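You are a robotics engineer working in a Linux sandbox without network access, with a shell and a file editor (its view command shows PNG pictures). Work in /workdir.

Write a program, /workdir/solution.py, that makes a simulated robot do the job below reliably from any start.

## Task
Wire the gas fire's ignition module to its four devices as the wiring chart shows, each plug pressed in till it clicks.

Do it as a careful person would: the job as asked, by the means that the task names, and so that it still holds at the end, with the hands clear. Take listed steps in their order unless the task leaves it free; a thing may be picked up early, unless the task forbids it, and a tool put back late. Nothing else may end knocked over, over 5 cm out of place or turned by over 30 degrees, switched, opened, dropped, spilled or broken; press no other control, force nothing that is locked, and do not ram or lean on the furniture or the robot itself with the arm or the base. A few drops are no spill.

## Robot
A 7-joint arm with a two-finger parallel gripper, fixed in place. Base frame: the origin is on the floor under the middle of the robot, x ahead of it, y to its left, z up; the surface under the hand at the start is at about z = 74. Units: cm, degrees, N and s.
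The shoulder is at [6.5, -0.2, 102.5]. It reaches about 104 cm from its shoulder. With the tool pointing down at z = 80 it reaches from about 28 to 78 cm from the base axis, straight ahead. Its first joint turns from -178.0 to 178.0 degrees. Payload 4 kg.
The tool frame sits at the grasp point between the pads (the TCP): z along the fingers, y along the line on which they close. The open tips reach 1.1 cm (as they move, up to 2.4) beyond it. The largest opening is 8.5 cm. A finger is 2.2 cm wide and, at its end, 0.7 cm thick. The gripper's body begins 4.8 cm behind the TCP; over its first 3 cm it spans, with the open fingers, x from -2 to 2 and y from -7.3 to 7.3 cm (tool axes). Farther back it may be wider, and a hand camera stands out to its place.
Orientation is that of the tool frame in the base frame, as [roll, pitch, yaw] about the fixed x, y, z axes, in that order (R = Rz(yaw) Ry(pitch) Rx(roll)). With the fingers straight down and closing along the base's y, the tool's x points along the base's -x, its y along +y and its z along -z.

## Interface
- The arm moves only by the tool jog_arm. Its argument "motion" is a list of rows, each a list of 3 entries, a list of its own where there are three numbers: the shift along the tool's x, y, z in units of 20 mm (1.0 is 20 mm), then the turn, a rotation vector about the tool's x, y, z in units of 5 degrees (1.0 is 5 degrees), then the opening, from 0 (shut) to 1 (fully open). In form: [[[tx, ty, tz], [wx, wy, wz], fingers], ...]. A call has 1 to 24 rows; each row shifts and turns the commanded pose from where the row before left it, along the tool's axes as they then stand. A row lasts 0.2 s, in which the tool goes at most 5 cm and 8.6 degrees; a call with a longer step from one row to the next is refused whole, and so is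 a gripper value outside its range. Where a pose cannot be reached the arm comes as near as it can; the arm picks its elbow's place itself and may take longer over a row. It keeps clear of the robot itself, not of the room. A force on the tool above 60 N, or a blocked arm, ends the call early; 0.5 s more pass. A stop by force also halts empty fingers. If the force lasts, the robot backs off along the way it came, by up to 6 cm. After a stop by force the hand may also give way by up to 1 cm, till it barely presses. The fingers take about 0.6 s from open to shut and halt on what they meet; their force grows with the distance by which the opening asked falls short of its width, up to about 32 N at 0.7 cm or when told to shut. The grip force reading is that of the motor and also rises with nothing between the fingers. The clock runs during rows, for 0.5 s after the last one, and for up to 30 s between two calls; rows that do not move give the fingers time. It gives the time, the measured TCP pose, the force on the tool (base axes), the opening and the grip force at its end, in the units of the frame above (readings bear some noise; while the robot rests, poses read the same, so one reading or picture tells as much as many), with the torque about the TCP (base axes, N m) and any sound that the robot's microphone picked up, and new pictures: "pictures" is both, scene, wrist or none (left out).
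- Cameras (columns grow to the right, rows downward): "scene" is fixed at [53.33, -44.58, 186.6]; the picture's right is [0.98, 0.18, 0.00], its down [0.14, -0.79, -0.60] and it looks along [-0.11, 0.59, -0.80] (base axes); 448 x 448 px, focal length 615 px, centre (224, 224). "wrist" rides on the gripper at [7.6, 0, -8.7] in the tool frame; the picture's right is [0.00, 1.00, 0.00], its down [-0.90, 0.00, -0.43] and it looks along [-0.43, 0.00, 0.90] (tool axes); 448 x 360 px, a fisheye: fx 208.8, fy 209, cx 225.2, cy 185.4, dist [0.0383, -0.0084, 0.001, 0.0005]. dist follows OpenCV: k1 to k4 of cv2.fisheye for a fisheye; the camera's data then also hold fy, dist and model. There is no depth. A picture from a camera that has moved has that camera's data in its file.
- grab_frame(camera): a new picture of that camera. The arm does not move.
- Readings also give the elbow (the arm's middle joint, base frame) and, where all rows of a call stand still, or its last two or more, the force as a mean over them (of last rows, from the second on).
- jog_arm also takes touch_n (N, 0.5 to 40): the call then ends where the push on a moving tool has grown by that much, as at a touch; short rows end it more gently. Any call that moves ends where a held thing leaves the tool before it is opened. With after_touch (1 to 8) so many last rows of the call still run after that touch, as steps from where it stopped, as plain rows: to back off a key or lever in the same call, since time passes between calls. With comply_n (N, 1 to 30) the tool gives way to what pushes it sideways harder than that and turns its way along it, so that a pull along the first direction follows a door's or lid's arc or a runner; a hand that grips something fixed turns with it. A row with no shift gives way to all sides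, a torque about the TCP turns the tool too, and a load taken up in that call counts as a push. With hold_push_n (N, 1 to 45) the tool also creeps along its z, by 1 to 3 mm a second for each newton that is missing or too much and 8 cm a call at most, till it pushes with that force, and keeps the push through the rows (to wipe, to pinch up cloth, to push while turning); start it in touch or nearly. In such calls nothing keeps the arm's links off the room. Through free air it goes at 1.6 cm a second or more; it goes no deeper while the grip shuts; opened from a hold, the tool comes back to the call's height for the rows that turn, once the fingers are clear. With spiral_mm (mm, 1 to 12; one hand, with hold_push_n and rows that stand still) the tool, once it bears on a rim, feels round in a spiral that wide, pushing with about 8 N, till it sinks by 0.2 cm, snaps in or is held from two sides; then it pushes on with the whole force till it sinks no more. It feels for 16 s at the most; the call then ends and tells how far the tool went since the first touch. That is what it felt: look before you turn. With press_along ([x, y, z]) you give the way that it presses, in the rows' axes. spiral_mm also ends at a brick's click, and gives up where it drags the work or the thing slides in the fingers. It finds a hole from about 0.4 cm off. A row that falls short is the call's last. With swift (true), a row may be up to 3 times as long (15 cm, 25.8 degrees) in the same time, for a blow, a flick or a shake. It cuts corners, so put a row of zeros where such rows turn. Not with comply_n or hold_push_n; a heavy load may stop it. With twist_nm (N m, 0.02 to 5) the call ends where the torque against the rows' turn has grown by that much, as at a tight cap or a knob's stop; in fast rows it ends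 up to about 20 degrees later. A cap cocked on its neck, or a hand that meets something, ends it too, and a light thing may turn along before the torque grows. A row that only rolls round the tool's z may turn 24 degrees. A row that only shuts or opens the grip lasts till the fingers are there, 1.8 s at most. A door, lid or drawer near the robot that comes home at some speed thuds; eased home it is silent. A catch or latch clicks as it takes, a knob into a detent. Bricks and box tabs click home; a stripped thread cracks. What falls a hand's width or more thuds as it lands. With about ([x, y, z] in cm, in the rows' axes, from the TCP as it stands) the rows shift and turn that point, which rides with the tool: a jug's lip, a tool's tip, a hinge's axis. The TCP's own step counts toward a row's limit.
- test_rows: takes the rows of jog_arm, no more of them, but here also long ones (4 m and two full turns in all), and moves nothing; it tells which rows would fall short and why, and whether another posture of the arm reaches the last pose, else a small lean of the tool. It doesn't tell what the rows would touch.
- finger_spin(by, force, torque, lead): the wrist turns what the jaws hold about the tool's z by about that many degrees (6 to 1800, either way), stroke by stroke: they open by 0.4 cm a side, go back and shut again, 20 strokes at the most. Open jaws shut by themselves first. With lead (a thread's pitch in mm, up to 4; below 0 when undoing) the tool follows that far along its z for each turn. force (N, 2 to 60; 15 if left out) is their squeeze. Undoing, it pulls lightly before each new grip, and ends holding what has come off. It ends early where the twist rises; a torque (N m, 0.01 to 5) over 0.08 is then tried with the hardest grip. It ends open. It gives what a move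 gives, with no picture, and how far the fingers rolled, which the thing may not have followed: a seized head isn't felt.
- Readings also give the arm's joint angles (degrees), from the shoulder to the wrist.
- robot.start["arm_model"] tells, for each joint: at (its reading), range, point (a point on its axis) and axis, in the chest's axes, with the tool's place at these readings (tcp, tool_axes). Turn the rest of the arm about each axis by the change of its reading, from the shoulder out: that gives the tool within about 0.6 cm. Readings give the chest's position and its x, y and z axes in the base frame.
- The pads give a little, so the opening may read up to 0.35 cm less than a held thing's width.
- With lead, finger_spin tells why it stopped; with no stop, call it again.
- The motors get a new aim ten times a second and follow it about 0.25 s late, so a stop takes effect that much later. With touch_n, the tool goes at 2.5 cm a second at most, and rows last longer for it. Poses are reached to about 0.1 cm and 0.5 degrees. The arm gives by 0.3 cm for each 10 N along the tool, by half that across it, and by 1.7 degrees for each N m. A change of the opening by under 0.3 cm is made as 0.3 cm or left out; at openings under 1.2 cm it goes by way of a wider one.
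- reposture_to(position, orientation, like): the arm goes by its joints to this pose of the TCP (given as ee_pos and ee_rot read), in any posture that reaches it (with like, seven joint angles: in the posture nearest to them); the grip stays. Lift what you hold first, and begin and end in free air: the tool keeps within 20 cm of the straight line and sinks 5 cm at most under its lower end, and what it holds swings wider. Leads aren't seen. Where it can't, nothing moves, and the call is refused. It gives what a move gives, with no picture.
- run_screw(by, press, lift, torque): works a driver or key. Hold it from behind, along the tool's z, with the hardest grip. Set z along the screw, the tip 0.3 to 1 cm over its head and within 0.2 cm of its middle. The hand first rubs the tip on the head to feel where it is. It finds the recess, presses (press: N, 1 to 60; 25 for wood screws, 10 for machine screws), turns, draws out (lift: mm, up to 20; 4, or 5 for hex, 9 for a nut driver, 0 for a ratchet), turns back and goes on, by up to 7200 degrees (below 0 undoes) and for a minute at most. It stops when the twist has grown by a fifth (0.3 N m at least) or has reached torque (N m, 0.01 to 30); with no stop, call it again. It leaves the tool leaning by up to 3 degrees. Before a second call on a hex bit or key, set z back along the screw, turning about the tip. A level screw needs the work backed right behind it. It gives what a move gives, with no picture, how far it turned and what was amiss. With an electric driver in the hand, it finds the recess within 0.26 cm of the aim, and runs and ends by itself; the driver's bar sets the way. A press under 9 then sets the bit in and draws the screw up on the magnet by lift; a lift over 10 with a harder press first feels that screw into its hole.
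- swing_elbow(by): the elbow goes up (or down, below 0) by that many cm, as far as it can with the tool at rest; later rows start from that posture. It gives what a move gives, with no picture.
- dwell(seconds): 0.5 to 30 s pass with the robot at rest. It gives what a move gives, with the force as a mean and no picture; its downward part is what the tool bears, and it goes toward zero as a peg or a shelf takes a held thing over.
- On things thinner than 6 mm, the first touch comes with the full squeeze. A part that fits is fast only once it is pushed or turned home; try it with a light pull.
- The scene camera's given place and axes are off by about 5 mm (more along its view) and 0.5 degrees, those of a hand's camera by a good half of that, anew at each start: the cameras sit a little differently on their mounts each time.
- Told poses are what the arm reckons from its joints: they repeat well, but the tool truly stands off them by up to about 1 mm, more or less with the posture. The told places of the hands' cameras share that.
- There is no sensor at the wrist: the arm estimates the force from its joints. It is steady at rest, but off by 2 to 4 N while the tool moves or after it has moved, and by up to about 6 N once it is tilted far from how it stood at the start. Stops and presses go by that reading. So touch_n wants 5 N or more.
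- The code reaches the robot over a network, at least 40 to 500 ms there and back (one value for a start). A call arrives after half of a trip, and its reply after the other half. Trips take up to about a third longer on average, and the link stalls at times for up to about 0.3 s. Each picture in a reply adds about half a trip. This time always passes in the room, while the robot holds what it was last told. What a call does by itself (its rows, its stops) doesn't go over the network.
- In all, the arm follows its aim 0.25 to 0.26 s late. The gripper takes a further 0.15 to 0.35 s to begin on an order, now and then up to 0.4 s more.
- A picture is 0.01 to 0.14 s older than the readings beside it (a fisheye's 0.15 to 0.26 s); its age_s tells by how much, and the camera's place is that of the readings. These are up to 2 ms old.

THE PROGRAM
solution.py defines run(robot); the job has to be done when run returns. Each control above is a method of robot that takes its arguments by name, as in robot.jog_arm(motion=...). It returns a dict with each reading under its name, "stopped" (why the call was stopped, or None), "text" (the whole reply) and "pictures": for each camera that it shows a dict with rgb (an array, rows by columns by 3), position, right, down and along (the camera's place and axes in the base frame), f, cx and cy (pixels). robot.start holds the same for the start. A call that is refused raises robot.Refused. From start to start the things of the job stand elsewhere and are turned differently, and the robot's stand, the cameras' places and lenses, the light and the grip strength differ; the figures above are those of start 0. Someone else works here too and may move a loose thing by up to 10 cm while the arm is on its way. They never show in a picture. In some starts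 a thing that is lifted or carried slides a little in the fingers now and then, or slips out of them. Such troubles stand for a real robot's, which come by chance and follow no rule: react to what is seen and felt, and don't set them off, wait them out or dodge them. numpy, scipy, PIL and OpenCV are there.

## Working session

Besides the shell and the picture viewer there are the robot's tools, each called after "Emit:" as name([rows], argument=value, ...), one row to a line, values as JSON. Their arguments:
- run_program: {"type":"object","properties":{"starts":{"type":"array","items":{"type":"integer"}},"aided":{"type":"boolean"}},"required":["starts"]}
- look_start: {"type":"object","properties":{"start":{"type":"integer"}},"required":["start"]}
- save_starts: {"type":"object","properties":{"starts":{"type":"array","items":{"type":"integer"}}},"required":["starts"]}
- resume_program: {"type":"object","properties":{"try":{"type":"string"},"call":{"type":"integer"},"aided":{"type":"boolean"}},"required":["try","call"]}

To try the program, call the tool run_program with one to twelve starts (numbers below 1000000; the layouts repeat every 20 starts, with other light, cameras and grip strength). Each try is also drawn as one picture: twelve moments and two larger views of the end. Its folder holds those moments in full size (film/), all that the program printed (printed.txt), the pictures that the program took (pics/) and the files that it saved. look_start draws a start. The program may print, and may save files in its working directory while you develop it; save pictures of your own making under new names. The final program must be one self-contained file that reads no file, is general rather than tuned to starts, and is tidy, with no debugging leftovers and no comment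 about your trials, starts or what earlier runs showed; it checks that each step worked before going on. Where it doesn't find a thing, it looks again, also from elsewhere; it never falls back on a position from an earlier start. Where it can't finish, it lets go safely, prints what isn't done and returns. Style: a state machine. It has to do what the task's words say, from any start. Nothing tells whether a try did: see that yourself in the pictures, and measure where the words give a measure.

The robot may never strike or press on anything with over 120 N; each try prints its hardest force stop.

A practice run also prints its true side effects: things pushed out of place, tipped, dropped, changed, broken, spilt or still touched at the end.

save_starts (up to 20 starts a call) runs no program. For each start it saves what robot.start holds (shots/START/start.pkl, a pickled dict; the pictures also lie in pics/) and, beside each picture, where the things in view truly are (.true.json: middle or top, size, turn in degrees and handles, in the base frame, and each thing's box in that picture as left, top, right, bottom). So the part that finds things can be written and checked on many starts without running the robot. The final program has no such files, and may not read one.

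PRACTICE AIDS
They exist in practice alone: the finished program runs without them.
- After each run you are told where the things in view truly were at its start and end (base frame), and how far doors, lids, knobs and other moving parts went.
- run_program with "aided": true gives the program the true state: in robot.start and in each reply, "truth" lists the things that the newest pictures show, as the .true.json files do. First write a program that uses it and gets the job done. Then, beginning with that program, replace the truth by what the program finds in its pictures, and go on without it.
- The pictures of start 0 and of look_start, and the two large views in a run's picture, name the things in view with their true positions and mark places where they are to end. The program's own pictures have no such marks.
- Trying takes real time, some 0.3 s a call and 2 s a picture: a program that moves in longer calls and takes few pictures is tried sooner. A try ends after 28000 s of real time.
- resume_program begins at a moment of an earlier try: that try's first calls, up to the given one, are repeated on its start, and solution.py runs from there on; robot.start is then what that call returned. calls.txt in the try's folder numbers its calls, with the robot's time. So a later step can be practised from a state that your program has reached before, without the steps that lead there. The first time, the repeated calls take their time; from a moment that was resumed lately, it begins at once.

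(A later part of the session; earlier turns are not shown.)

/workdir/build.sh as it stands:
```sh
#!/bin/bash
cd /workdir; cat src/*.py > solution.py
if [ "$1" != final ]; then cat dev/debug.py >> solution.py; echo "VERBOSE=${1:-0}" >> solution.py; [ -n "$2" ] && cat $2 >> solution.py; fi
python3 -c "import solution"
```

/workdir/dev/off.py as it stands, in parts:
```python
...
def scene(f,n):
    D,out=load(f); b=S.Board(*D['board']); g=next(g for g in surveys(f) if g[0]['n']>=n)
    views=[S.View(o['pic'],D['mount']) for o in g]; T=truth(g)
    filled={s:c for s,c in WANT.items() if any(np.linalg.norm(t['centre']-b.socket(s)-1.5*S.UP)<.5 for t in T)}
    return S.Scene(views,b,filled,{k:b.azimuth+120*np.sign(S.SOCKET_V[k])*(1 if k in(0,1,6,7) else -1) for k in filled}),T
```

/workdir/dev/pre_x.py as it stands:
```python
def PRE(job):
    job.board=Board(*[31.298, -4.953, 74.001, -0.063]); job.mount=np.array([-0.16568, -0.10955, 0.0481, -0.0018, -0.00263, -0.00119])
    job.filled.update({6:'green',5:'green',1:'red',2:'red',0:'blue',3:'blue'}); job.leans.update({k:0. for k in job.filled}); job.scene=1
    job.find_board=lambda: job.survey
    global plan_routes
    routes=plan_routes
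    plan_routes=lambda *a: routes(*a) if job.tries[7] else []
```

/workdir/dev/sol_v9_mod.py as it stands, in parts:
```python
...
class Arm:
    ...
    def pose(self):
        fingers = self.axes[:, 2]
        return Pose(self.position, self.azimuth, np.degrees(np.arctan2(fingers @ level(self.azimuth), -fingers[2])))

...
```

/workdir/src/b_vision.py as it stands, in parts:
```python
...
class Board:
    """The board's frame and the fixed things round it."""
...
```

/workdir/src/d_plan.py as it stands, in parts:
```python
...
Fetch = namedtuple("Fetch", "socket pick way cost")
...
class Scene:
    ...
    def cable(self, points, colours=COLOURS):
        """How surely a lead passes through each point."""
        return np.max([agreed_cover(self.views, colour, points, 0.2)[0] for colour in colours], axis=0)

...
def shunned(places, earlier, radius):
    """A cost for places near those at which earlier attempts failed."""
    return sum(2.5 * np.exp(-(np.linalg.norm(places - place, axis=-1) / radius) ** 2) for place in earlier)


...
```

```bash
cd /workdir; cat src/e_job.py; cat dev/debug.py
```

```text
# ---------------------------------------------------------------- the job

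class Job:
    """A state machine: each state is a method that returns the next one."""
    MAX_TRIES, MAX_SETBACKS = 10, 40

    def __init__(self, robot):
        self.robot, self.arm = robot, Arm(robot)
        self.board, self.mount, self.scene = None, np.zeros(6), None
        self.wanted = {socket: colour for colour, row in zip(COLOURS, CHART_ROWS) for socket in row}
        self.filled, self.leans = {}, {}
        self.tries = dict.fromkeys(SOCKET_ORDER, 0)
        self.tried = {socket: [] for socket in SOCKET_ORDER}
        self.lookouts = [45.0, 0.0, -35.0, 70.0, 20.0, -15.0]
        self.route = self.plug = self.pick = self.seat = self.grip = self.face = self.lean = self.drift = None
        self.regrips = self.fetches = self.setbacks = 0
        self.way_back, self.tipped, self.look_further = [], 0.0, False

    def run(self):
        state = self.find_board
        while state is not None:
            try:
                state = state()
            except (Setback, self.robot.Refused, ArithmeticError, ValueError) as trouble:
                print(f"{state.__name__}: {trouble}")
                state = self.after_setback(state)
        self.report()

    def after_setback(self, state):
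        self.setbacks += 1
        if state == self.finish:
            return None
        if self.scene is None:
            return self.search_board
        return self.finish if state in (self.recover, self.survey) else self.recover

    def report(self):
        missing = [socket for socket in SOCKET_ORDER if socket not in self.filled]
        for socket in missing:
            print(f"Not done: the {self.wanted[socket]} plug is not in the {SOCKET_NAMES[socket]} socket.")
        if not missing:
            print("All eight plugs have clicked home.")

    # -- helpers

    def view(self):
        return View(self.arm.reply["pictures"]["wrist"], self.mount)

    def over(self, u, v, h, turn=0.0, tilt=0.0):
        """A pose over the table, drawn towards the robot as far as the arm needs it."""
        place = self.board.world([u, v, h])
        while True:
            pose = Pose(place, self.arm.unwound(self.board.azimuth + turn, place), tilt)
            if self.arm.slack(pose) > 10 or np.linalg.norm((place - self.arm.shoulder)[:2]) < 45:
                return pose if self.arm.slack(pose) > 5 else pose._replace(tilt=0.0)
            place = place - level(self.arm.bearing(place))

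    def lift(self, limit):
        """Straight up out of the leads, then to the travelling height; tells whether the hand got there."""
        arm = self.arm
        u, v, h = self.board.local(arm.position)
        if h < TRAVEL_H - 1:
            clear = arm.pose.shifted(np.clip(TRAVEL_H - 6 - h, 0, 18 if u < 18 else 6) * UP)
            if not (self.filled and arm.move(clear, touch_n=limit)):
                arm.move(clear, self.over(min(u, 22.0), v, TRAVEL_H)._replace(azimuth=clear.azimuth))
        return self.board.local(arm.position)[2] > TRAVEL_H - 3

    def rise(self):
        """Lifts the hand. If a loop holds it back, it gives slack and draws out sideways, each way in turn."""
        arm, board, start = self.arm, self.board, self.arm.pose
        u, v, _ = board.local(start.p)
        for turn, side in grid([0.0, -50.0, 50.0], [-90.0, 90.0, 180.0, 0.0]).reshape(-1, 2):
            if self.lift(SNAG_N):
                return
            h = min(board.local(arm.position)[2], SLACK_H)
            eased = Pose(board.world([u, v, h]), start.azimuth + turn, start.tilt / (3 if turn else 1))
            out = [u, v, h] + 14.0 * level(eased.azimuth + side - board.azimuth)
            out[0] = np.clip(out[0], min(u, TABLE_EDGE_U), max(u, 22.0))
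            arm.move(eased, touch_n=SNAG_N)
            arm.move(eased._replace(p=board.world(out)), touch_n=SNAG_N)
        if not self.lift(40.0):
            raise Setback("the hand is caught")

    def descend_to(self, pose, picture="none"):
        """From the travelling height straight down to a pose."""
        u, v, _ = self.board.local(pose.p)
        self.arm.go(self.over(min(u, 24.0), v, TRAVEL_H)._replace(azimuth=pose.azimuth),
                    pose.shifted((4.0 if u > 18 else 10.0) * UP), pose, picture=picture)

    def holding(self):
        return self.arm.opening == 0 and 0.9 < self.arm.width < 2.1

    def loosen(self, opening):
        """Opens the jaws for a new grip on the plug, but not time and again."""
        self.regrips += 1
        if self.regrips > 5:
            raise Setback("the plug will not sit well in the jaws")
        self.arm.grip(opening)

    def depth(self):
        """How far the held plug's pin reaches below the face of its socket."""
        return self.board.socket(self.route.socket)[2] - self.arm.pose.point(self.grip.tip)[2]

    # -- states: getting to know the place

    def find_board(self):
        self.board = find_board(View(self.robot.start["pictures"]["scene"]))
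        return self.measure_board if self.board else self.search_board

    def search_board(self):
        arm = self.arm
        if not self.lookouts:
            print("The board with the sockets was not found.")
            return self.finish
        bearing = self.lookouts.pop(0)
        place = arm.shoulder * [1, 1, 0] + 38.0 * level(bearing) + (TABLE_Z + 32.0) * UP
        arm.move(arm.pose.shifted(max(place[2] - arm.position[2], 0) * UP), Pose(place, bearing, 0.0), picture="both")
        pictures = arm.reply["pictures"]
        self.board = find_board(View(pictures["wrist"])) or find_board(View(pictures["scene"]))
        return self.measure_board if self.board else self.search_board

    def measure_board(self):
        arm = self.arm
        arm.move(self.over(6, 0, TRAVEL_H + 2), picture="wrist")
        self.board = find_board(self.view()) or self.board
        arm.straighten()
        pictures = []
        for place in MEASURING_VIEWS:
            arm.move(self.over(*place), picture="wrist")
            pictures.append(arm.reply["pictures"]["wrist"])
        result = calibrate(pictures, self.board)
        if result is None:
            raise Setback("the sockets are not where they seemed to be")
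        self.board, self.mount = result
        return self.survey

    def survey(self):
        arm, self.seat = self.arm, None
        self.rise()
        arm.opening = FULL_OPENING
        side = 1 if self.board.local(arm.position)[1] > 0 else -1
        # A second look is taken from other places, as a lead may hide a plug from the first ones.
        shift = 5.0 * np.sin(sum(self.tries.values())) * self.look_further
        views = []
        for u, v, *rest in SURVEY_VIEWS + FURTHER_VIEWS * self.look_further:
            arm.move(self.over(u, v * side + shift, *rest), step=4.5, picture="wrist")
            views.append(self.view())
        arm.straighten()
        self.scene = Scene(views, self.board, self.filled, self.leans)
        self.filled = self.scene.filled
        return self.choose

    def choose(self):
        scene, arm = self.scene, self.arm
        waiting = [k for k in SOCKET_ORDER if k not in self.filled and self.tries[k] < self.MAX_TRIES]
        if not waiting or self.setbacks > self.MAX_SETBACKS:
            return self.finish
        socket = min(waiting, key=lambda k: self.tries[k] // 5)
        colour, tried = self.wanted[socket], self.tried[socket]
        plans = []
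        if colour in scene.wired and self.tries[socket] < 2:
            plans = [plan for plan in plan_clearings(scene, arm, socket, colour) if plan.cost < EASY_COST]
        plans = plans or list(plan_routes(scene, arm, socket, colour, tried))
        easy = any(plan.cost < EASY_COST for plan in plans)
        if not easy and not self.look_further:
            self.look_further = True
            return self.survey
        self.tries[socket] += 1
        if not easy or self.tries[socket] % 5 == 0:
            fetches = [fetch._replace(cost=fetch.cost + 10 * (not easy) + 5 * self.fetches)
                       for fetch in plan_fetches(scene, arm, socket, colour, tried)]
            plans = fetches or plans if easy else fetches + plans
        if not plans:
            self.tries[socket] += 3
            raise Setback(f"no {colour} plug within reach")
        self.route = min(plans, key=lambda plan: plan.cost)
        self.way_back, self.regrips, self.look_further = [], 0, False
        self.fetches = self.fetches + 1 if isinstance(self.route, Fetch) else 0
        return self.fetch if self.fetches else self.approach

    # -- states: from the table into the jaws

    def fetch(self):
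        arm, (socket, pick, way, _) = self.arm, self.route
        self.tried[socket].append(pick.pose.p)
        arm.opening = pick.opening
        self.descend_to(pick.pose.shifted(2.5 * UP))
        arm.move(pick.pose.shifted(-0.6 * UP), step=0.5, touch_n=6)
        arm.grip(0)
        if arm.width < 0.1:
            raise Setback("the jaws missed the lead")
        arm.go(*way, step=2.5, touch_n=SNAG_N)
        arm.grip(max(pick.opening, 3.0))
        return self.survey

    def approach(self):
        arm, (socket, plug, start, flip, aside, seats, _) = self.arm, self.route
        self.tried[socket].append(start.point(CAMERA))
        arm.opening = 3.6
        self.descend_to(start.shifted(4.5 * UP), picture="wrist")
        plug = fit_plug([self.view(), *open_views(self.scene.views, plug.colour, plug.centre)],
                        plug, shift=(0.4, 0.4, 0.3), turn=(20.0, 8.0, 8.0))
        if Patch(self.view(), plug, 0.9).match(plug.centre, plug.axes) < 0.5:
            raise Setback("the plug is no longer there")
        self.plug = settled(plug.reversed() if flip else plug, self.board)
        picks = plan_picks(self.scene, arm, self.plug)
        if not picks:
            raise Setback("no way to take the plug")
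        pose = picks[0].pose
        pose = pose._replace(azimuth=start.azimuth + wrap(pose.azimuth - start.azimuth))
        self.pick = picks[0]._replace(pose=pose)
        flat = pose.tilt + self.plug.dip
        for self.seat in seats[::4]:
            place, azimuth = self.seat.place, self.seat.azimuth
            lean = [pad_pose(place, azimuth, tilt) for tilt in np.linspace(flat, flat if aside else GRIP_TILT, 3)]
            if arm.can_reach(pose, pose.shifted(4 * UP), lean[0].shifted(3 * UP), *lean, lean[-1].shifted(6 * UP)):
                return self.take
            self.tried[socket].append(place)
        raise Setback("the arm cannot follow the plan")

    def take(self):
        arm, pose = self.arm, self.pick.pose
        arm.opening = self.pick.opening
        arm.go(pose.shifted(2.0 * UP), rest=2, within=0.12)
        if arm.move(pose, step=0.5, touch_n=7) and arm.position[2] > pose.p[2] + 0.45:
            raise Setback("the fingers landed on something")
        arm.grip(0)
        if not self.holding():
            raise Setback("the jaws missed the plug")
        self.grip = Grip(arm.axes.T @ (self.plug.centre - arm.position) * [1, 0, 1],
                         90.0 - arm.pose.tilt - self.plug.dip)
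        return self.set_down

    def set_down(self):
        arm, seat = self.arm, self.seat
        down = self.grip.lying(seat.place, seat.azimuth)
        down = down.shifted(max(self.board.origin[2] + 0.2 - down.point(lowest_corner(down.tilt))[2], 0) * UP)
        source, tethered = self.scene.other_end(self.route.plug)
        # A lead that is dragged along is drawn a little too far, so that it lies slack.
        beyond = (seat.place - source) * [1, 1, 0]
        beyond = 2.0 * unit(beyond) * (not tethered and np.linalg.norm(beyond) > TETHER - 5)
        way = plan_crossing(self.scene, arm, arm.pose, down.shifted(beyond), self.plug.colour)
        arm.go(*way, down.shifted(2.0 * UP + beyond), down.shifted(1.5 * UP), step=2.5, within=0.3,
               **({"touch_n": SNAG_N} if self.filled else {}))
        if not self.holding():
            raise Setback("the plug slipped out")
        if arm.move(down, step=0.5, touch_n=7) and arm.position[2] > down.p[2] + 1.1:
            raise Setback("the plug landed on something")
        return self.leave if self.route.aside else self.lean_back

    def leave(self):
        self.arm.grip(2.6)
        return self.survey

    def lean_back(self):
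        arm, seat = self.arm, self.seat
        self.loosen(CAGE if arm.width < 1.5 else arm.width + 0.3)
        for _ in range(3):
            tilts = np.linspace(arm.pose.tilt, GRIP_TILT, int(abs(GRIP_TILT - arm.pose.tilt) / 7) + 2)
            if not arm.move(*(pad_pose(seat.place, seat.azimuth, tilt) for tilt in tilts)):
                break
        arm.settle(pad_pose(seat.place, seat.azimuth, GRIP_TILT), 0.15)
        arm.grip(0, picture="wrist")
        self.drift, self.tipped = None, 0.0
        return self.check_grip

    def check_grip(self):
        arm, seat = self.arm, self.seat
        # A twisted lead may keep its plug on an edge; if new grips do not change that, it is taken so.
        on_edge = max(arm.width / 2 - 0.7, 0.0)
        widest = 1.5 if self.regrips < 3 else 2.0
        flat = Plug(self.plug.colour, seat.place + on_edge * UP, plug_axes(seat.azimuth, 0.0), 0.0)
        face = top_face(self.view(), flat)
        if face is None:
            raise Setback("the plug is not in the jaws")
        ahead = face[0] - FACE_FRONT
        self.grip = Grip(arm.axes.T @ (flat.along(ahead) - arm.position) * [1, 0, 1], 90.0 - arm.pose.tilt)
        self.face = face[:2] - ahead
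        # With its tail up a plug looks shorter than a flat one, with its nose up longer.
        # A nose that only rose with the leaning jaws drops when they open.
        stretch = face[0] - face[1] - FACE_LENGTH
        if not (abs(stretch) < 0.22 if self.tipped else -0.095 < stretch < 0.125):
            if stretch < 0 or self.drift is not None:
                self.tipped = max(self.tipped, np.clip(0.5 + 1.5 * abs(stretch), 0.7, 1.3 if stretch < 0 else 0.8))
        elif 0.25 < self.grip.reserve < 1.35 and abs(face[2]) < 0.15 and 1.1 < arm.width < widest:
            return self.carry
        self.drift = 0.4 * (ahead > 0.4) if self.drift is None else np.clip(ahead, -0.8, 1.0)
        self.seat = seat._replace(place=seat.place + ahead * flat.direction)
        return self.regrip

    def regrip(self):
        arm, seat = self.arm, self.seat
        pose = pad_pose(seat.place + self.drift * level(seat.azimuth), seat.azimuth, GRIP_TILT)
        self.loosen(3.2)
        arm.go(pose.shifted(self.tipped * UP), step=0.8, within=0.15)
        if self.tipped:
            # Held lightly and high, a tipped plug is pressed flat on the table.
            arm.grip(1.1)
            idle = arm.force[2]
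            for _ in range(12):
                arm.move(pose._replace(p=arm.aim[0] - 0.3 * UP), pressing=True, rest=2)
                if arm.position[2] < pose.p[2] + 0.1 or arm.force[2] - idle > 30:
                    break
            arm.move(arm.pose._replace(azimuth=pose.azimuth, tilt=pose.tilt), pressing=True)
            if arm.position[2] > pose.p[2] + 0.5:
                raise Setback("the plug will not lie flat")
        arm.grip(0, picture="wrist")
        return self.check_grip

    # -- states: from the jaws into the socket

    def carry(self):
        arm, socket = self.arm, self.route.socket
        for way in plan_carries(self.scene, arm, self.route, self.grip, self.seat.straight, self.tried[socket])[::10]:
            if arm.can_reach(*way, way[-1].shifted(-3.3 * UP)):
                break
        else:
            raise Setback("the arm cannot bring the plug to its socket")
        self.tried[socket].append(way[2].point(CAMERA))
        self.lean, self.way_back = way[-1].azimuth, way[:1]
        for pose in way[1:]:
            arm.go(*self.way_back[:len(self.way_back) == 1], pose, step=2.5, touch_n=SNAG_N)
            self.way_back.insert(0, pose)
            if not self.holding():
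                raise Setback("the plug slipped out")
        return self.aim

    def aim(self):
        arm = self.arm
        arm.go(self.way_back[0], step=1.0, within=0.1, picture="wrist")
        face = top_face(self.view(), self.grip.plug(self.plug.colour, arm)) if self.holding() else None
        if face is None:
            raise Setback("the plug is not in the jaws")
        front, rear = face[:2] - self.face
        slide = front if abs(front - rear) < 0.25 else min(front, rear, key=abs)
        self.grip = self.grip._replace(centre=self.grip.centre + slide * self.grip.axes[:, 0])
        if not 0.1 < self.grip.reserve < 1.6 or abs(face[2]) > 0.3:
            print("aim: the plug has slid in the jaws")
            return self.bring_back
        return self.clear_socket

    def clear_socket(self):
        arm = self.arm
        low = self.grip.standing(self.board.socket(self.route.socket) + 0.25 * UP, self.lean)
        # A lead that the plug has pushed along springs back under it when it rises; any other is swept aside.
        for strokes in ([8.0 * UP], 2.0 * SWEEP, 3.0 * SWEEP):
            arm.go(low, step=0.6, within=0.15, picture="wrist")
            if not lead_at_pin(self.view(), self.grip.plug(self.plug.colour, arm)):
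                break
            for stroke in strokes:
                arm.move(low.shifted(stroke @ self.board.axes), step=0.6, touch_n=6)
                arm.move(low, step=0.6, touch_n=SNAG_N)
        return self.press

    def press(self):
        arm = self.arm
        arm.heard = ""
        for ahead, aside in FEELING_PATTERN:
            place = self.board.socket(self.route.socket) + ahead * level(self.lean) + aside * level(self.lean + 90.0)
            hover = self.grip.standing(place + 0.5 * UP, self.lean)
            arm.go(hover._replace(p=np.array([*arm.position[:2], hover.p[2]])), hover, step=0.6, rest=2, within=0.1)
            idle = arm.force[2]
            arm.move(hover.shifted(-1.2 * UP), step=0.3, touch_n=7)
            most, touched = 0.0, self.depth()
            for _ in range(12):
                arm.move(hover._replace(p=arm.aim[0] - 0.3 * UP), pressing=True, rest=2)
                force = arm.force[2] - idle
                if "snap" in arm.heard and force > np.clip(most + 6, 20, 31):
                    break
                if "snap" not in arm.heard:
                    most = force
                    sinking = self.depth() > touched + 0.05
                    if force > (48 if self.depth() > 0.25 else 26 if sinking else 17):
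                        break
            if "snap" in arm.heard:
                self.filled[self.route.socket], self.leans[self.route.socket] = self.plug.colour, self.lean
                return self.let_go
            if self.depth() > 0.25:
                print("press: no click")
                return self.bring_back
        print("press: the pin finds no hole")
        return self.bring_back

    def let_go(self):
        arm, self.way_back = self.arm, []
        arm.move(arm.pose, pressing=True)
        arm.grip(2.2)
        now = arm.pose
        back = [now.shifted(-length * now.axes[:, 2]) for length in (5.0, 8.0, 11.0)]
        back = [pose for pose in back if pose is back[0] or arm.slack(pose) > 6]
        arm.move(*back, step=0.8, touch_n=8)
        return self.survey

    # -- states: when something has gone wrong, and the end

    def bring_back(self):
        arm, way, self.way_back = self.arm, self.way_back, []
        arm.go(arm.pose.shifted(1.0 * UP), *way, step=2.5, touch_n=2 * SNAG_N)
        return self.set_down

    def recover(self):
        arm = self.arm
        if self.seat:
            self.tried[self.route.socket].append(self.seat.place)
        if arm.opening == 0 and arm.width > 0.1:
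            if self.way_back:
                self.route = self.route._replace(aside=True)
                return self.bring_back
            now = arm.pose
            above = now.point(lowest_corner(now.tilt))[2] - self.board.origin[2]
            arm.move(now.shifted(-max(above - 0.5, 0) * UP), step=1.0, touch_n=6)
        self.way_back = []
        return self.leave if arm.opening < 2.2 else self.survey

    def finish(self):
        arm = self.arm
        if arm.opening < 2.2:
            arm.grip(2.6)
        arm.move(arm.pose.shifted(6.0 * UP), touch_n=SNAG_N)
        return None


def settled(plug, board):
    """A plug that is measured as nearly flat on the table lies flat on it."""
    if abs(plug.dip) > 6 or board.local(plug.centre)[2] > BODY_HALF[2] + 0.2:
        return plug
    centre = np.array([*plug.centre[:2], board.origin[2] + BODY_HALF[2]])
    return plug._replace(centre=centre, axes=plug_axes(heading(plug.direction), 0.0))


def run(robot):
    Job(robot).run()


# ================= dev only
import pickle as _pk, time as _tm, builtins as _bi
_out=[]
def print(*a):
    t=' '.join(str(x) for x in a); _out.append(t)
    if t.startswith(('RESULT','Not done','dbg')): _bi.print(t)
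np.set_printoptions(precision=2, suppress=True, linewidth=200)
class _Log:
    def __init__(s, robot):
        s._r=robot; s.start=robot.start; s.Refused=robot.Refused; s.n=0; s.truth=robot.start.get('truth',[]); s.log=[]; s.state=''
    def __getattr__(s,name):
        f=getattr(s._r,name)
        def call(**kw):
            s.n+=1
            try: r=f(**kw)
            except s.Refused as e: print('      #%d REFUSED %s %s'%(s.n,name,str(e)[:150])); raise
            if r.get('truth'): s.truth=r['truth']
            s.log.append((s.n,name,s.state,{k:v for k,v in kw.items()},{k:v for k,v in r.items() if k!='pictures'},{c:{k:v for k,v in p.items() if k!='rgb'} for c,p in r.get('pictures',{}).items()}))
            if name=='reposture_to': print('      #%d repo'%s.n,np.round(r['joint angles']).astype(int))
            if name=='test_rows':
                if 'row' in str(r.get('would fall short','')): print('      #%d test: %s'%(s.n,r['text'][:140]))
            elif 'ee_pos' in r:
                if r['stopped'] and s.state not in('press','take') and (np.linalg.norm(r['contact_force'])>7 or kw.get('touch_n',99)>7):
                    s._r.grab_frame(camera='scene'); s._r.grab_frame(camera='wrist'); s.n+=2
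                extra=[l for l in r['text'].split('\n') if l.split(':')[0] not in _KNOWN and not l.startswith('stops so far')]
                if VERBOSE or ((extra or r['stopped']) and not (s.state=='press' and all('heard: snap' in l or 'as much as was asked' in l for l in extra))):
                    print('      #%d %s t=%.0f p=%s F=%s w=%.2f J=%s %s'%(s.n,name[:4],r['time'],np.array(r['ee_pos']),np.array(r.get('mean force',r['contact_force'])),r['gripper_width'],np.round(r['joint angles']).astype(int),' | '.join(extra)[:220]))
            return r
        return call
_KNOWN=['time','ee_pos','ee_rot','contact_force','mean force','torque','gripper_width','grip_force','joint angles','elbow','chest position','chest axes',"joints allow a turn about the tool's z of",'pictures']
def _tdir(t):
    y,k=np.radians([t['yaw'],t['tilt']]); return np.array([np.sin(y)*np.sin(k),-np.cos(y)*np.sin(k),-np.cos(k)])
def _near(L,colour,c):
    ts=[t for t in L.truth if t['name']==colour+' plug']
    return min(ts,key=lambda t:np.linalg.norm(t['centre']-c)) if ts else None
def _cmp(job,L,p):
    t=_near(L,p.colour,p.centre); s='%s %s az%.0f dip%.0f m%.2f'%(p.colour[0],job.board.local(p.centre),wrap(heading(p.direction)-job.board.azimuth),p.dip,p.match)
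    if t: s+=' | err %s ang %.0f tilt %s'%(p.centre-t['centre'],np.degrees(np.arccos(np.clip(_tdir(t)@p.direction,-1,1))),t['tilt'])
    return s
def _after(job,L,name):
    b=job.board
    if name=='measure_board': print('  board',b.origin,round(b.azimuth,2),job.mount[:3],np.degrees(job.mount[3:]))
    if name=='survey':
        for p in job.scene.plugs:
            t=_near(L,p.colour,p.centre)
            if VERBOSE or (t and (np.linalg.norm(p.centre-t['centre'])>.35 or _tdir(t)@p.direction<.97)): print('   ',_cmp(job,L,p))
        for t in L.truth:
            if 'plug' in t['name']:
                q=b.local(np.array(t['centre']))
                seated=abs(q[0])<.4 and abs(q[2]-5)<.25 and t['tilt']<5
                if not seated and not any(np.linalg.norm(p.centre-t['centre'])<1 for p in job.scene.plugs): print('    MISSED',t['name'],q,t['yaw'],t['tilt'])
    if name=='survey':
        print('    t=%.0f filled'%job.arm.reply['time'],sorted(job.filled),'loops',{c[0]:'%.0f/%.0f..%.0f'%(b.local(w)[:,2].max(),b.local(w)[:,0].min(),b.local(w)[:,0].max()) for c,w in job.scene.wired.items()},'h',[(t['name'][0],round(t['centre'][2]-79,1),t['tilt']) for t in L.truth if 'plug' in t['name'] and abs(b.local(np.array(t['centre']))[0])<.6 and t['tilt']<30 and (abs(t['centre'][2]-79)>.05 or t['tilt']>3)])
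    if name=='fetch': print('  FETCH',job.route.socket,b.local(job.route.pick.pose.p),'tilt',job.route.pick.pose.tilt,'to',[b.local(p.p).round() for p in (job.route.way[0],*job.route.way[-2:])],'cost %.1f'%job.route.cost,'w',job.arm.width)
    if name=='carry' and job.way_back:
        w=job.way_back[::-1]; print('    carry',[(b.local(p.point(job.grip.tip)).round().tolist(),round(p.azimuth-b.azimuth)) for p in w[1:]],'room/slack/drag',np.array(job.scene.sweep(job.arm,w,job.plug.colour)) if len(w)>1 else '','maxF',max(round(np.linalg.norm(r['contact_force'])) for n,_,st,_,r,_ in L.log if n>L.first and 'ee_pos' in r))
    if name=='approach' and job.pick is not None and job.seat is not None:
        r=job.route
        print('  SOCKET',r.socket,'try',job.tries[r.socket],_cmp(job,L,job.plug),'cost %.1f'%r.cost)
        print('    pick tilt %.0f open %.1f cost %.1f az %.0f; seat %s az %.0f straight %.0f cost %.1f'%(job.pick.pose.tilt,job.pick.opening,job.pick.cost,job.pick.pose.azimuth-b.azimuth,b.local(job.seat.place)[:2],job.seat.azimuth-b.azimuth,(job.seat.straight or 0)-b.azimuth,job.seat.cost),'ASIDE '+job.plug.colour+' flip %d'%r.flip if r.aside else '')
    if name in('check_grip','aim'):
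        a=job.arm; g=job.grip.plug(job.plug.colour,a); t=_near(L,job.plug.colour,g.centre)
        face=top_face(job.view(),g) if 'wrist' in a.reply.get('pictures',{}) else None
        print('    %s #%d: w %.2f reserve %.2f face %s'%(name,L.n,a.width,job.grip.reserve,face),('true off %s tilt %s'%(g.axes.T@(t['centre']-g.centre),t['tilt']) if t else ''),'lean %.0f'%(job.lean-b.azimuth) if name=='aim' else '')
    if name=='clear_socket' and L.n-L.first>3: print('    SWEPT',L.first,L.n)
    if name=='regrip' and job.tipped: print('    FLATTEN %.2f'%job.tipped,' '.join('%.2f/%.0f'%(r['ee_pos'][2]-74,r.get('mean force',r['contact_force'])[2]) for n,_,st,_,r,_ in L.log if n>L.first and 'ee_pos' in r))
    if name=='press':
        print('    press:',' '.join('%.2f/%.0f%s'%(job.board.socket(job.route.socket)[2]-(np.array(r['ee_pos'])+Rotation.from_euler('xyz',r['ee_rot'],degrees=True).apply(job.grip.tip))[2],r.get('mean force',r['contact_force'])[2],('!' if 'heard' in r['text'] else '')+('s' if r['stopped'] else '')) for n,_,st,_,r,_ in L.log if n>L.first and 'ee_pos' in r))
def run(robot):
    import functools
    L=_Log(robot); job=Job(L); t0=_tm.time()
    def wrapstate(name):
        f=getattr(job,name)
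        @functools.wraps(f)
        def g():
            L.state=name; L.first=L.n
            if VERBOSE or name in('survey','recover'): print('[%s] #%d'%(name,L.n))
            try: return f()
            finally:
                try: _after(job,L,name)
                except Exception as e: print('dbg',repr(e))
        setattr(job,name,g)
    for n in STATES:
        if hasattr(job,n): wrapstate(n)
    try:
        if 'PRE' in globals(): PRE(job)
        job.run()
        if job.board is not None:
            for t in L.truth:
                if 'plug' in t['name']: print('END',t['name'],job.board.local(np.array(t['centre'])),t['tilt'])
    finally:
        _pk.dump(dict(log=L.log,board=None if job.board is None else (*job.board.origin,job.board.azimuth),mount=job.mount),open('log.pkl','wb'))
        print('RESULT filled',len(job.filled),'tries',list(job.tries.values()),'real %.0f'%(_tm.time()-t0))
        open('dbg.txt','w').write('\n'.join(_out)+'\n')
STATES='find_board search_board measure_board read_chart survey choose approach take set_down lean_back regrip carry check_grip aim bring_back press let_go inspect recover finish fetch clear_socket leave'.split()
```

```bash
cd /workdir; sed -n 128,195p src/d_plan.py; cat dev/an034b.py; diff <(cat dev/src_v9/*.py) <(cat src/*.py)
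```

```text
                    plug.along(-15.0)), False


def shunned(places, earlier, radius):
    """A cost for places near those at which earlier attempts failed."""
    return sum(2.5 * np.exp(-(np.linalg.norm(places - place, axis=-1) / radius) ** 2) for place in earlier)


def plan_picks(scene, arm, plug, openings=OPENINGS):
    """Ways to take a plug from above, the best first."""
    board, picks = scene.board, []
    table = board.origin[2]
    azimuth = arm.unwound(heading(plug.direction), plug.centre)
    spin = Rotation.from_rotvec(np.radians(plug.dip) * level(azimuth + 90.0))
    for tilt in (0.0, -12.0, 12.0, -25.0, 25.0, -40.0):
        if not -26 < tilt + plug.dip < GRIP_TILT + 3:
            continue
        for opening, slide, lift in grid(openings, [0.0, -0.5, -1.0], [0.22, 0.55]).reshape(-1, 3):
            flat = pad_pose(np.zeros(3), azimuth, tilt + plug.dip, lift)
            pose = Pose(plug.along(slide) + spin.apply(flat.p), azimuth, tilt)
            pose = pose.shifted(max(table + 0.2 - pose.point(lowest_corner(tilt))[2], 0) * UP)
            across = np.linspace(0.85, opening / 2 + 0.75, 5)
            tips = pose.p + grid(np.linspace(-PAD_HALF, PAD_HALF, 5), np.r_[across, -across],
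                                 [PAD_TIP]).reshape(-1, 3) @ pose.axes.T
            room = min(board.hand_clearance(pose, scene.filled), board.distance(tips, scene.filled).min() + 0.5)
            slack = min(arm.slack(pose), arm.slack(pose.shifted(4 * UP)))
            if room < 0.5 or slack < 2:
                continue
            under = tips * [1, 1, 0] + (table + 0.2) * UP
            cables = np.mean((scene.cable(under) > 0.5) & (tips[:, 2] < table + 0.5))
            loops = np.maximum(-scene.loop_gaps(pose.shifted(np.outer([0, 3, 6], UP)), plug.colour).min(1), 0).mean()
            oddness = (abs(tilt) / 25 + max(-tilt - plug.dip, 0) / 20 + abs(slide) + 3 * (lift - 0.22)
                       + abs(opening - OPENINGS[0]))
            cost = (oddness + 15 * cables + loops + 12 * max(0.2 - scene.plug_gap(tips, plug).min(), 0)
                    + 3 * max(1.5 - room, 0) + 0.3 * max(15 - slack, 0))
            picks.append(Pick(pose, opening, cost))
    return sorted(picks, key=lambda pick: pick.cost)


def plan_leans(scene, arm, socket, colour, grip, straight):
    """Azimuths in which the hand could press a plug into a socket, and what each costs.

    straight is the azimuth, whole turns counted, at which the lead would leave without a bend."""
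    place = scene.board.socket(socket)
    azimuth = arm.bearing(place) + np.arange(-165.0, 166.0, 7.5)
    pose = grip.standing(place - UP, azimuth)
    slack = np.minimum(arm.slack(pose), arm.slack(pose.shifted(8 * UP)))
    room = scene.board.hand_clearance(pose, scene.filled)
    crowd = np.maximum(1.0 - scene.loop_gaps(pose, colour), 0).sum(1)
    cost = 0.25 * np.maximum(15 - slack, 0) + 2 * np.maximum(1.5 - room, 0) + 0.3 * crowd
    cost += (wrap(azimuth - scene.untwisted(socket)) / 70) ** 2
    cost[(slack < 3) | (room < 0.3)] = np.inf
    bend = np.abs(azimuth - np.asarray(straight)[..., None])
    return azimuth, cost + (bend / 90) ** 2 + (np.maximum(bend - 55, 0) / 35) ** 2


def towed(end, towards, length):
    """Where the loose end of a lead comes to lie when its other end is drawn to a place."""
    span = (end - towards) * [1, 1, 0]
    distance = np.linalg.norm(span, axis=-1, keepdims=True) + 1e-6
    return end - span * np.maximum(1 - length / distance, 0)


def plan_seats(scene, arm, plug, start, flip, socket, earlier):
    """Clear spots of the table, and headings, at which the hand can lean back; the best first.

    start is the pose in which the plug is taken, with the hand turned by flip from its heading.
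    The plug must neither be turned nor be led round its other end so that the lead winds."""
import sys; sys.path.insert(0,'/workdir/dev'); sys.path.insert(0,'/workdir')
import off,ih,lib0,numpy as np,cv2; from off import S
for f,n,k,col in (('034_start137',95,4,'yellow'),('034_start137',183,4,'yellow'),('034_start137',274,4,'yellow'),('021_start18',356,4,'yellow'),('022_start57',361,4,'yellow')):
    D,out=off.load(f); b=S.Board(*D['board']); arm=off.arm(f)
    sc,T=off.scene(f,n); print(f,n,[(b.local(p.centre),round(S.heading(p.direction)-b.azimuth),round(p.dip)) for p in sc.plugs])
    if col not in sc.wired: continue
    for hold,back,op in S.find_holds(sc,col,[sc.wired[col]]):
        P=[S.plan_picks(sc,arm,h,op)[:1] for h in (hold,hold.reversed())]
        if any(P): print('  ',back,b.local(hold.centre),round(S.heading(hold.direction)),'cover %.2f'%sc.cable(hold.centre[None],[col])[0],[(round(float(p[0].cost),1),p[0].pose.tilt) for p in P if p])
10a11
> from itertools import product
67a69
> OPENINGS = (3.0, 2.3)
81c83
< EASY_COST = 12.0
---
> EASY_COST, LAST_RESORT = 12.0, 12.0
458c460
<     return Plug(guess.colour, centre, axes, min(patch.match(centre, axes) for patch in patches))
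---
>     return Plug(guess.colour, centre, axes, np.mean([patch.match(centre, axes) for patch in patches]))
502c504
<         if plug.match > 0.55 and all(np.linalg.norm(plug.centre - centre) > 1.2 for centre in known):
---
>         if plug.match > 0.66 and all(np.linalg.norm(plug.centre - centre) > 1.2 for centre in known):
865c867
< def plan_picks(scene, arm, plug):
---
> def plan_picks(scene, arm, plug, openings=OPENINGS):
874c876
<         for opening, slide, lift in grid([3.0, 2.3], [0.0, -0.5, -1.0], [0.22, 0.55]).reshape(-1, 3):
---
>         for opening, slide, lift in grid(openings, [0.0, -0.5, -1.0], [0.22, 0.55]).reshape(-1, 3):
888c890,891
<             oddness = abs(tilt) / 25 + max(-tilt - plug.dip, 0) / 20 + abs(slide) + 3 * (lift - 0.22) + 3.0 - opening
---
>             oddness = (abs(tilt) / 25 + max(-tilt - plug.dip, 0) / 20 + abs(slide) + 3 * (lift - 0.22)
>                        + abs(opening - OPENINGS[0]))
1088a1092,1124
> def plan_stretching(scene, arm, socket, colour, pose, sense, back):
>     """Like plan_landing, for a lead with two loose plugs: it hangs till it has untwisted, and is laid out straight."""
>     board, hanging = scene.board, LEAD_LENGTH + 6.0 - back
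>     side = np.sign(wrap(scene.untwisted(socket) - board.azimuth))
>     onward = side * board.axes[1]
>     offsets = grid(np.arange(-4.0, 4.1, 2.0), np.arange(-15.0, 15.1, 5.0), [0.0]).reshape(-1, 3)
>     end = board.world([20.0, SOCKET_V[socket], 0.0] + offsets) - (back + 3.0) * onward
>     facing = arm.unwound(heading(sense * onward), end)
>     over, down = (Pose(place, facing, 0.0 * facing)
>                   for place in (end - hanging * onward + (hanging + 3.0) * UP, end + 3.5 * UP))
>     strip = end[:, None] + np.outer(np.arange(-hanging, back + 6.0, 0.5), onward) + 0.2 * UP
>     cost = (LAST_RESORT + np.abs(offsets) @ [0.3, 0.1, 0] + np.abs(facing - pose.azimuth) / 180
>             + 0.3 * (scene.cable(strip, [c for c in COLOURS if c != colour]) > 0.35).sum(1)
>             + np.maximum(1.0 - scene.loop_gaps(down, colour).min(1), 0)
>             + 0.5 * np.maximum(15 - np.minimum(arm.slack(over), arm.slack(down)), 0))
>     over, down = (Pose(*(field[cost.argmin()] for field in poses)) for poses in (over, down))
>     raised = pose.shifted((12.0 if board.local(pose.p)[0] < 24 else 5.0) * UP)
>     return [raised, *[over] * 10, down], cost.min()
> 
> 
> def find_holds(scene, colour, courses):
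>     """Where a lead can be held: by its cable or, askew, by a loose plug that lies too near to something.
> 
>     Gives the place as if it were a plug, how far back from the loose end it is, and the openings that suit it."""
>     for plug, skew in product(scene.plugs, (-60.0, -45.0, -30.0, 30.0, 45.0, 60.0)):
>         if plug.colour == colour and abs(plug.dip) < 20:
>             yield plug._replace(axes=plug_axes(heading(plug.direction) + skew, 0.0)), 0, [2.4 + abs(skew) / 25]
>     for course, back in product(courses, range(2, 18, len(courses))):
>         here, onward = course[-1 - back], unit(course[-back] - course[-2 - back])
>         if scene.cable(here[None], [colour])[0] > 0.1:
>             yield Plug(colour, here, plug_axes(heading(onward), -np.degrees(np.arcsin(onward[2]))), 1.0), back, OPENINGS
> 
> 
1090,1091c1126
<     """Ways to take a lead by its cable and lay its loose plug out on the clear table."""
<     board = scene.board
---
>     """Ways to take hold of a lead and lay a loose plug of it out on the clear table."""
1096,1105c1131,1136
<     for back in range(2, 18) if tethered else range(2, LEAD_LENGTH - 1, 2):
<         here, onward = course[-1 - back], unit(course[-back] - course[-2 - back])
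<         root = course[0] if tethered else board.world([0, np.clip(board.local(here)[1], -15, 15), 0])
<         for sense in (1, -1) if scene.cable(here[None], [colour])[0] > 0.1 else ():
<             dip = -sense * np.degrees(np.arcsin(onward[2]))
<             hold = Plug(colour, here, plug_axes(heading(sense * onward), dip), 1.0)
<             for pick in plan_picks(scene, arm, hold)[:1]:
<                 way, cost = plan_landing(scene, arm, colour, root, pick.pose, sense, back if tethered else 4)
<                 yield Fetch(socket, pick, way, pick.cost + cost + 0.4 * back * tethered
<                             + shunned(pick.pose.p, earlier, 2.0))
---
>     for hold, back, openings in find_holds(scene, colour, [course] if tethered else [course, course[::-1]]):
>         for sense in (1, -1):
>             for pick in plan_picks(scene, arm, hold if sense > 0 else hold.reversed(), openings)[:1]:
>                 way, cost = (plan_landing(scene, arm, colour, course[0], pick.pose, sense, back) if tethered else
>                              plan_stretching(scene, arm, socket, colour, pick.pose, sense, back))
>                 yield Fetch(socket, pick, way, pick.cost + cost + 0.4 * back + shunned(pick.pose.p, earlier, 2.0))
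1123c1154,1155
<         self.way_back, self.regrips, self.setbacks, self.tipped, self.look_further = [], 0, 0, 0.0, False
---
>         self.regrips = self.fetches = self.setbacks = 0
>         self.way_back, self.tipped, self.look_further = [], 0.0, False
1247a1280,1281
>         # A second look is taken from other places, as a lead may hide a plug from the first ones.
>         shift = 5.0 * np.sin(sum(self.tries.values())) * self.look_further
1250c1284
<             arm.move(self.over(u, v * side, *rest), step=4.5, picture="wrist")
---
>             arm.move(self.over(u, v * side + shift, *rest), step=4.5, picture="wrist")
1274c1308
<             fetches = [fetch._replace(cost=fetch.cost + 10 * (not easy))
---
>             fetches = [fetch._replace(cost=fetch.cost + 10 * (not easy) + 5 * self.fetches)
1282c1316,1317
<         return self.fetch if isinstance(self.route, Fetch) else self.approach
---
>         self.fetches = self.fetches + 1 if isinstance(self.route, Fetch) else 0
>         return self.fetch if self.fetches else self.approach
1296c1331
<         arm.grip(3.0)
---
>         arm.grip(max(pick.opening, 3.0))
1306c1341
<         if plug.match < 0.5:
---
>         if Patch(self.view(), plug, 0.9).match(plug.centre, plug.axes) < 0.5:
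```

```bash
cd /workdir; python3 - <<'E'
p='src/d_plan.py'; s=open(p).read()
s=s.replace("if scene.cable(here[None], [colour])[0] > 0.1:","if scene.cable(here[None], [colour])[0] > 0.2:")
old="""                yield Fetch(socket, pick, way, pick.cost + cost + 0.4 * back + shunned(pick.pose.p, earlier, 2.0))
"""
new="""                cost += pick.cost + (0.4 * back if back else -3.0) + shunned(pick.pose.p, earlier, 2.0)
                yield Fetch(socket, pick, way, cost)
"""
assert old in s
s=s.replace(old,new); open(p,'w').write(s)
open('dev/pre_x.py','w').write("""def PRE(job):
    job.board=Board(*[31.298, -4.953, 74.001, -0.063]); job.mount=np.array([-0.16568, -0.10955, 0.0481, -0.0018, -0.00263, -0.00119])
    job.filled.update({6:'green',5:'green',1:'red',2:'red',0:'blue',3:'blue',7:'yellow'}); job.leans.update({k:0. for k in job.filled}); job.leans[7]=-115.; job.scene=1
    job.find_board=lambda: job.survey
""")
E
./build.sh 0 dev/pre_x.py; sed -n 460,475p runs/034_start137/calls.txt | cut -c1-160; grep -n "survey\]" runs/034_start137/dbg.txt | head -20
```

```text
460 1361.3 s jog_arm
461 1362.8 s jog_arm
462 1367.7 s jog_arm
463 1369.0 s jog_arm
464 1370.8 s jog_arm
465 1375.3 s jog_arm
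466 1377.3 s jog_arm
467 1379.3 s jog_arm
468 1381.4 s jog_arm
469 1383.4 s jog_arm
470 1390.8 s jog_arm
471 1392.9 s jog_arm
472 1394.9 s jog_arm
473 1397.0 s jog_arm
474 1399.0 s jog_arm
475 1400.7 s jog_arm
1:[survey] #0
4:[survey] #5
9:[survey] #23
19:[survey] #52
28:[survey] #88
30:[survey] #95
35:[survey] #109
38:[survey] #117
43:[survey] #131
45:[survey] #138
51:[survey] #153
53:[survey] #160
56:[survey] #175
59:[survey] #183
62:[survey] #198
64:[survey] #205
70:[survey] #221
72:[survey] #229
75:[survey] #244
78:[survey] #252
```

Emit:
resume_program(try="034_start137", call=469, aided=true)

```text
start 137: the program ran to its end; ended at 1766 s after 128 calls; force stops 0; side effects: none; picture: runs/035_start137/film.png
truly, at the start (base frame, cm): red lead middle [56.1, -3.4, 74.3]; red plug middle [47.2, 4.7, 74.6], turned -104.0 degrees; red plug middle [45.4, -6.2, 74.6], turned -104.0 degrees; blue lead middle [55.7, 7.3, 74.4]; blue plug middle [44.5, 10.1, 74.6], turned -72.0 degrees; blue plug middle [47.5, -0.8, 74.6], turned -79.0 degrees; yellow lead middle [59.3, 17.0, 74.4]; yellow plug middle [53.9, 27.2, 74.6], turned -124.0 degrees; yellow plug middle [47.8, 18.2, 74.6], turned -122.0 degrees; green lead middle [56.8, -27.1, 74.3]; green plug middle [46.4, -22.1, 74.6], turned -88.0 degrees; green plug middle [46.8, -33.1, 74.6], turned -88.0 degrees; wiring chart middle [77.9, -11.4, 87.3], turned -96.0 degrees
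truly, at the end (base frame, cm): red lead middle [38.1, 4.6, 80.3]; red plug middle [31.4, 8.5, 79.1], turned -161.0 degrees; red plug middle [31.3, 1.3, 79.0], turned 10.0 degrees; blue lead middle [35.6, 4.4, 81.1]; blue plug middle [31.3, 17.4, 79.1], turned -147.0 degrees; blue plug middle [31.4, -2.9, 79.1], turned 23.0 degrees; yellow lead middle [29.1, -17.5, 83.5]; yellow plug middle [31.3, -27.5, 79.0], turned -25.0 degrees; yellow plug middle [31.3, -7.1, 79.0], turned 97.0 degrees; green lead middle [27.1, -13.0, 82.7]; green plug middle [31.3, -11.3, 79.0], turned 66.0 degrees; green plug middle [31.3, -18.5, 79.0], turned -44.0 degrees
RESULT filled 8 tries [0, 0, 0, 0, 0, 0, 0, 4] real 392
```

```bash
cd /workdir; cat runs/035_start137/dbg.txt | cut -c1-260
```

```text
[survey] #0
    t=1394 filled [0, 1, 2, 3, 5, 6, 7] loops {'r': '9/-0..14', 'b': '9/0..7', 'y': '10/-0..11', 'g': '14/-10..1'} h [('r', 0.1, 2), ('b', 0.1, 3), ('b', 0.1, 2)]
[survey] #5
      #16 repo [-20   6 -11 116   3  73   7]
    t=1426 filled [0, 1, 2, 3, 5, 6, 7] loops {'r': '9/-0..14', 'b': '9/0..7', 'y': '10/-0..11', 'g': '15/-9..0'} h [('r', 0.1, 2), ('b', 0.1, 3), ('b', 0.1, 2)]
      #18 jog_ t=1448 p=[ 41.6  -20.07  77.64] F=[-1.1 -0.1  0.2] w=3.00 J=[-35  38  -7 113   9  30  43] stopped in row 7: the force on the tool changed by as much as was asked; the commanded pose now lies on the row's line, as far along as the tool got
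  FETCH 4 [ 10.36 -15.09   4.1 ] tilt 0.0 to [array([ 10., -15.,  19.]), array([ 11., -22.,  19.]), array([ 11., -22.,   7.])] cost 17.4 w 3.0
[survey] #21
    t=1482 filled [0, 1, 2, 3, 5, 6, 7] loops {'r': '9/-0..14', 'b': '9/0..7', 'y': '9/-2..10', 'g': '15/-10..0'} h [('r', 0.1, 2), ('b', 0.1, 3), ('b', 0.1, 2)]
[survey] #28
    t=1510 filled [0, 1, 2, 3, 5, 6, 7] loops {'r': '9/-0..14', 'b': '9/-0..7', 'y': '9/-0..10', 'g': '14/-9..0'} h [('r', 0.1, 2), ('b', 0.1, 3), ('b', 0.1, 2)]
  FETCH 4 [  9.65 -24.5    4.38] tilt 0.0 to [array([ 10., -25.,  19.]), array([ 10., -22.,  19.]), array([ 10., -22.,   7.])] cost 20.7 w 3.0
[survey] #43
      #51 repo [-45   3 -12 117   0  60  33]
    t=1570 filled [0, 1, 2, 3, 5, 6, 7] loops {'r': '9/-0..14', 'b': '9/-0..7', 'y': '9/-0..10', 'g': '15/-9..0'} h [('r', 0.1, 2), ('b', 0.1, 3), ('b', 0.1, 2)]
[survey] #51
    t=1599 filled [0, 1, 2, 3, 5, 6, 7] loops {'r': '9/-0..14', 'b': '9/-0..7', 'y': '9/-0..11', 'g': '15/-9..0'} h [('r', 0.1, 2), ('b', 0.1, 3), ('b', 0.1, 2)]
  SOCKET 4 try 3 y [  8.41 -21.18   1.11] az-38 dip4 m0.87 | err [0.09 0.06 0.02] ang 177 tilt 93 cost 14.1
    pick tilt -25 open 3.0 cost 4.0 az -38; seat [ 14.5 -18. ] az -90 straight 90 cost 7.6 ASIDE yellow flip -180
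      #68 jog_ t=1631 p=[ 45.8  -24.35  77.2 ] F=[-1.5  0.1  0.3] w=1.37 J=[-29  51  20  89 -34  62 -24] stopped in row 3: the force on the tool changed by as much as was asked; the commanded pose now lies on the row's line, as far along as the tool got
[survey] #69
    t=1652 filled [0, 1, 2, 3, 5, 6, 7] loops {'r': '9/-0..14', 'b': '9/-0..7', 'y': '10/-5..12', 'g': '15/-9..0'} h [('r', 0.1, 2), ('b', 0.1, 3), ('b', 0.1, 2)]
  SOCKET 4 try 4 y [ 11.06 -19.01   0.89] az118 dip-3 m0.87 | err [0.03 0.02 0.09] ang 4 tilt 90 cost 9.2
    pick tilt 25 open 3.0 cost 1.3 az 118; seat [ 16. -12.] az 90 straight 90 cost 7.2 
      #84 jog_ t=1679 p=[ 47.34 -17.56  77.25] F=[-1.1 -1.1 -0.9] w=1.27 J=[-36  48  -2  95 -21  52 140] stopped in row 3: the force on the tool changed by as much as was asked; the commanded pose now lies on the row's line, as far along as the tool got
    check_grip #87: w 1.27 reserve -0.16 face [ 1.5  -1.3  -0.05] true off [0.05 0.04 0.07] tilt 90 
    check_grip #90: w 1.27 reserve 0.16 face [ 1.5  -1.45 -0.02] true off [0.02 0.03 0.07] tilt 90 
    FLATTEN 0.70 2.45/-2 3.18/-1 3.17/-2 3.15/4 3.14/10 3.06/13 2.74/14 2.69/18 2.56/22 2.37/24 2.43/-2 2.43/-2
    check_grip #102: w 1.27 reserve 1.18 face [ 1.5  -1.39 -0.02] true off [0.01 0.05 0.07] tilt 89 
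    carry [([14.0, -11.0, 4.0], 73), ([6.0, -6.0, 6.0], 7), ([0.0, -2.0, 5.0], 7)] room/slack/drag [ 1.25 29.6   0.  ] maxF 2
    aim #107: w 1.32 reserve 1.21 face [ 1.5  -1.38  0.03] true off [-0.03 -0.05  0.1 ] tilt 1 lean 7
    press: -0.48/0 0.37/-1s 0.40/6 0.47/12 0.57/17 0.98/14! 0.98/22 0.98/30
[survey] #119
      #127 repo [-43   3 -10 117   1  61  32]
    t=1758 filled [0, 1, 2, 3, 4, 5, 6, 7] loops {'r': '9/-0..14', 'b': '9/0..8', 'y': '11/-5..1', 'g': '10/-12..0'} h [('r', 0.1, 2), ('b', 0.1, 3), ('b', 0.1, 2)]
All eight plugs have clicked home.
END red plug [ 0.09 13.45  5.1 ] 2
END red plug [-0.    6.25  5.  ] 0
END blue plug [-0.02 22.35  5.1 ] 3
END blue plug [0.1  2.05 5.1 ] 2
END yellow plug [  0.03 -22.55   5.  ] 0
END yellow plug [ 0.   -2.15  5.  ] 1
END green plug [ 0.01 -6.35  5.  ] 0
END green plug [  0.02 -13.55   5.  ] 0
RESULT filled 8 tries [0, 0, 0, 0, 0, 0, 0, 4] real 392
```

View /workdir/runs/035_start137/film.png

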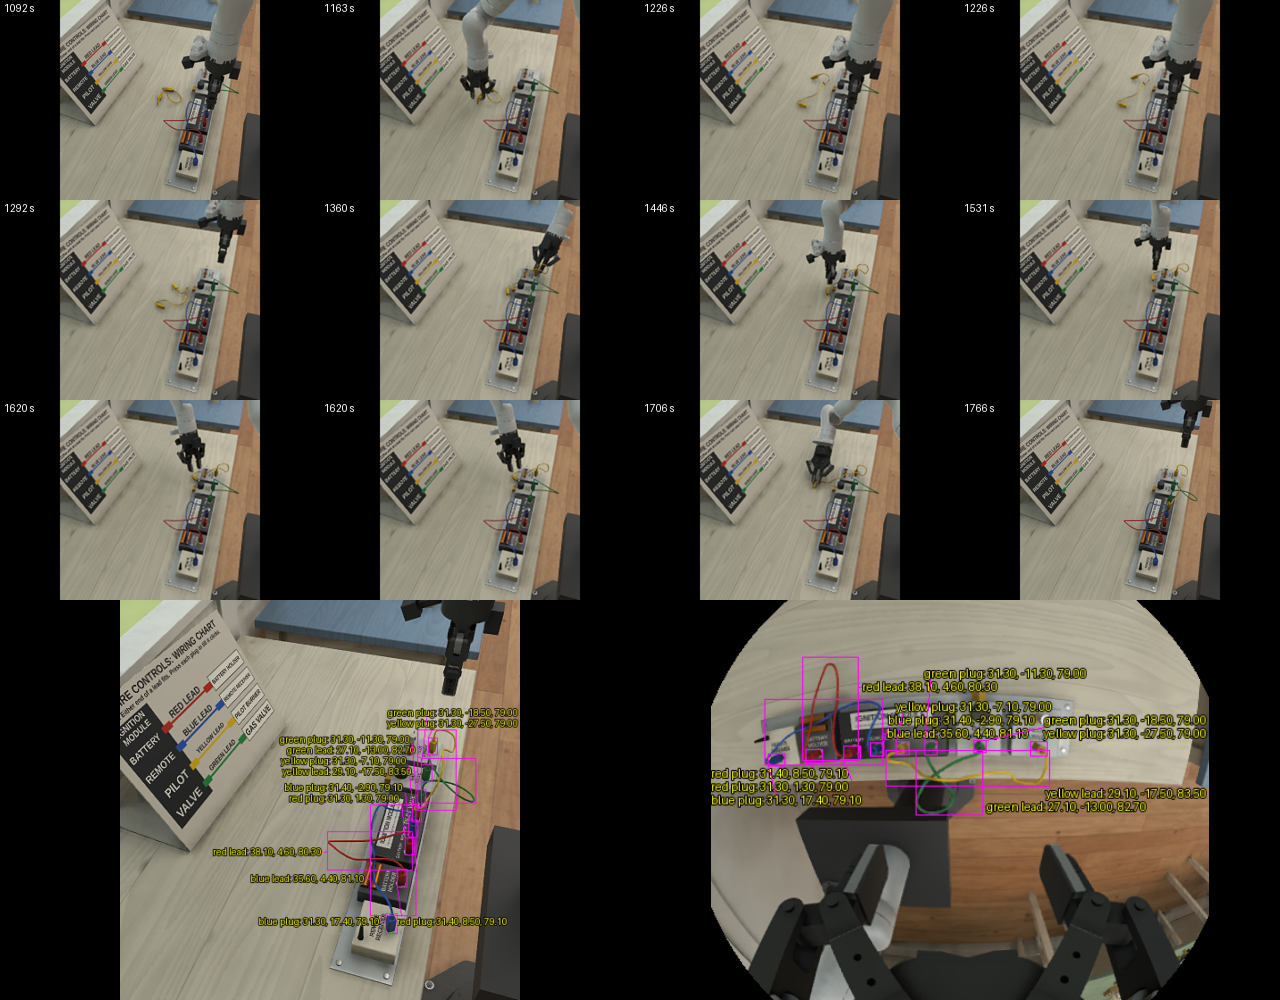

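```bash
cd /workdir; ./build.sh final; awk 'length>120' solution.py; wc -l solution.py; python3 -m pyflakes solution.py 2>&1 | head; grep -n "truth\|open(\|pickle\|dbg" solution.py; cp solution.py dev/final_v10.py; rm -rf dev/src_v10; cp -r src dev/src_v10
```

```text
1571 solution.py
python3.13: No module named pyflakes
```

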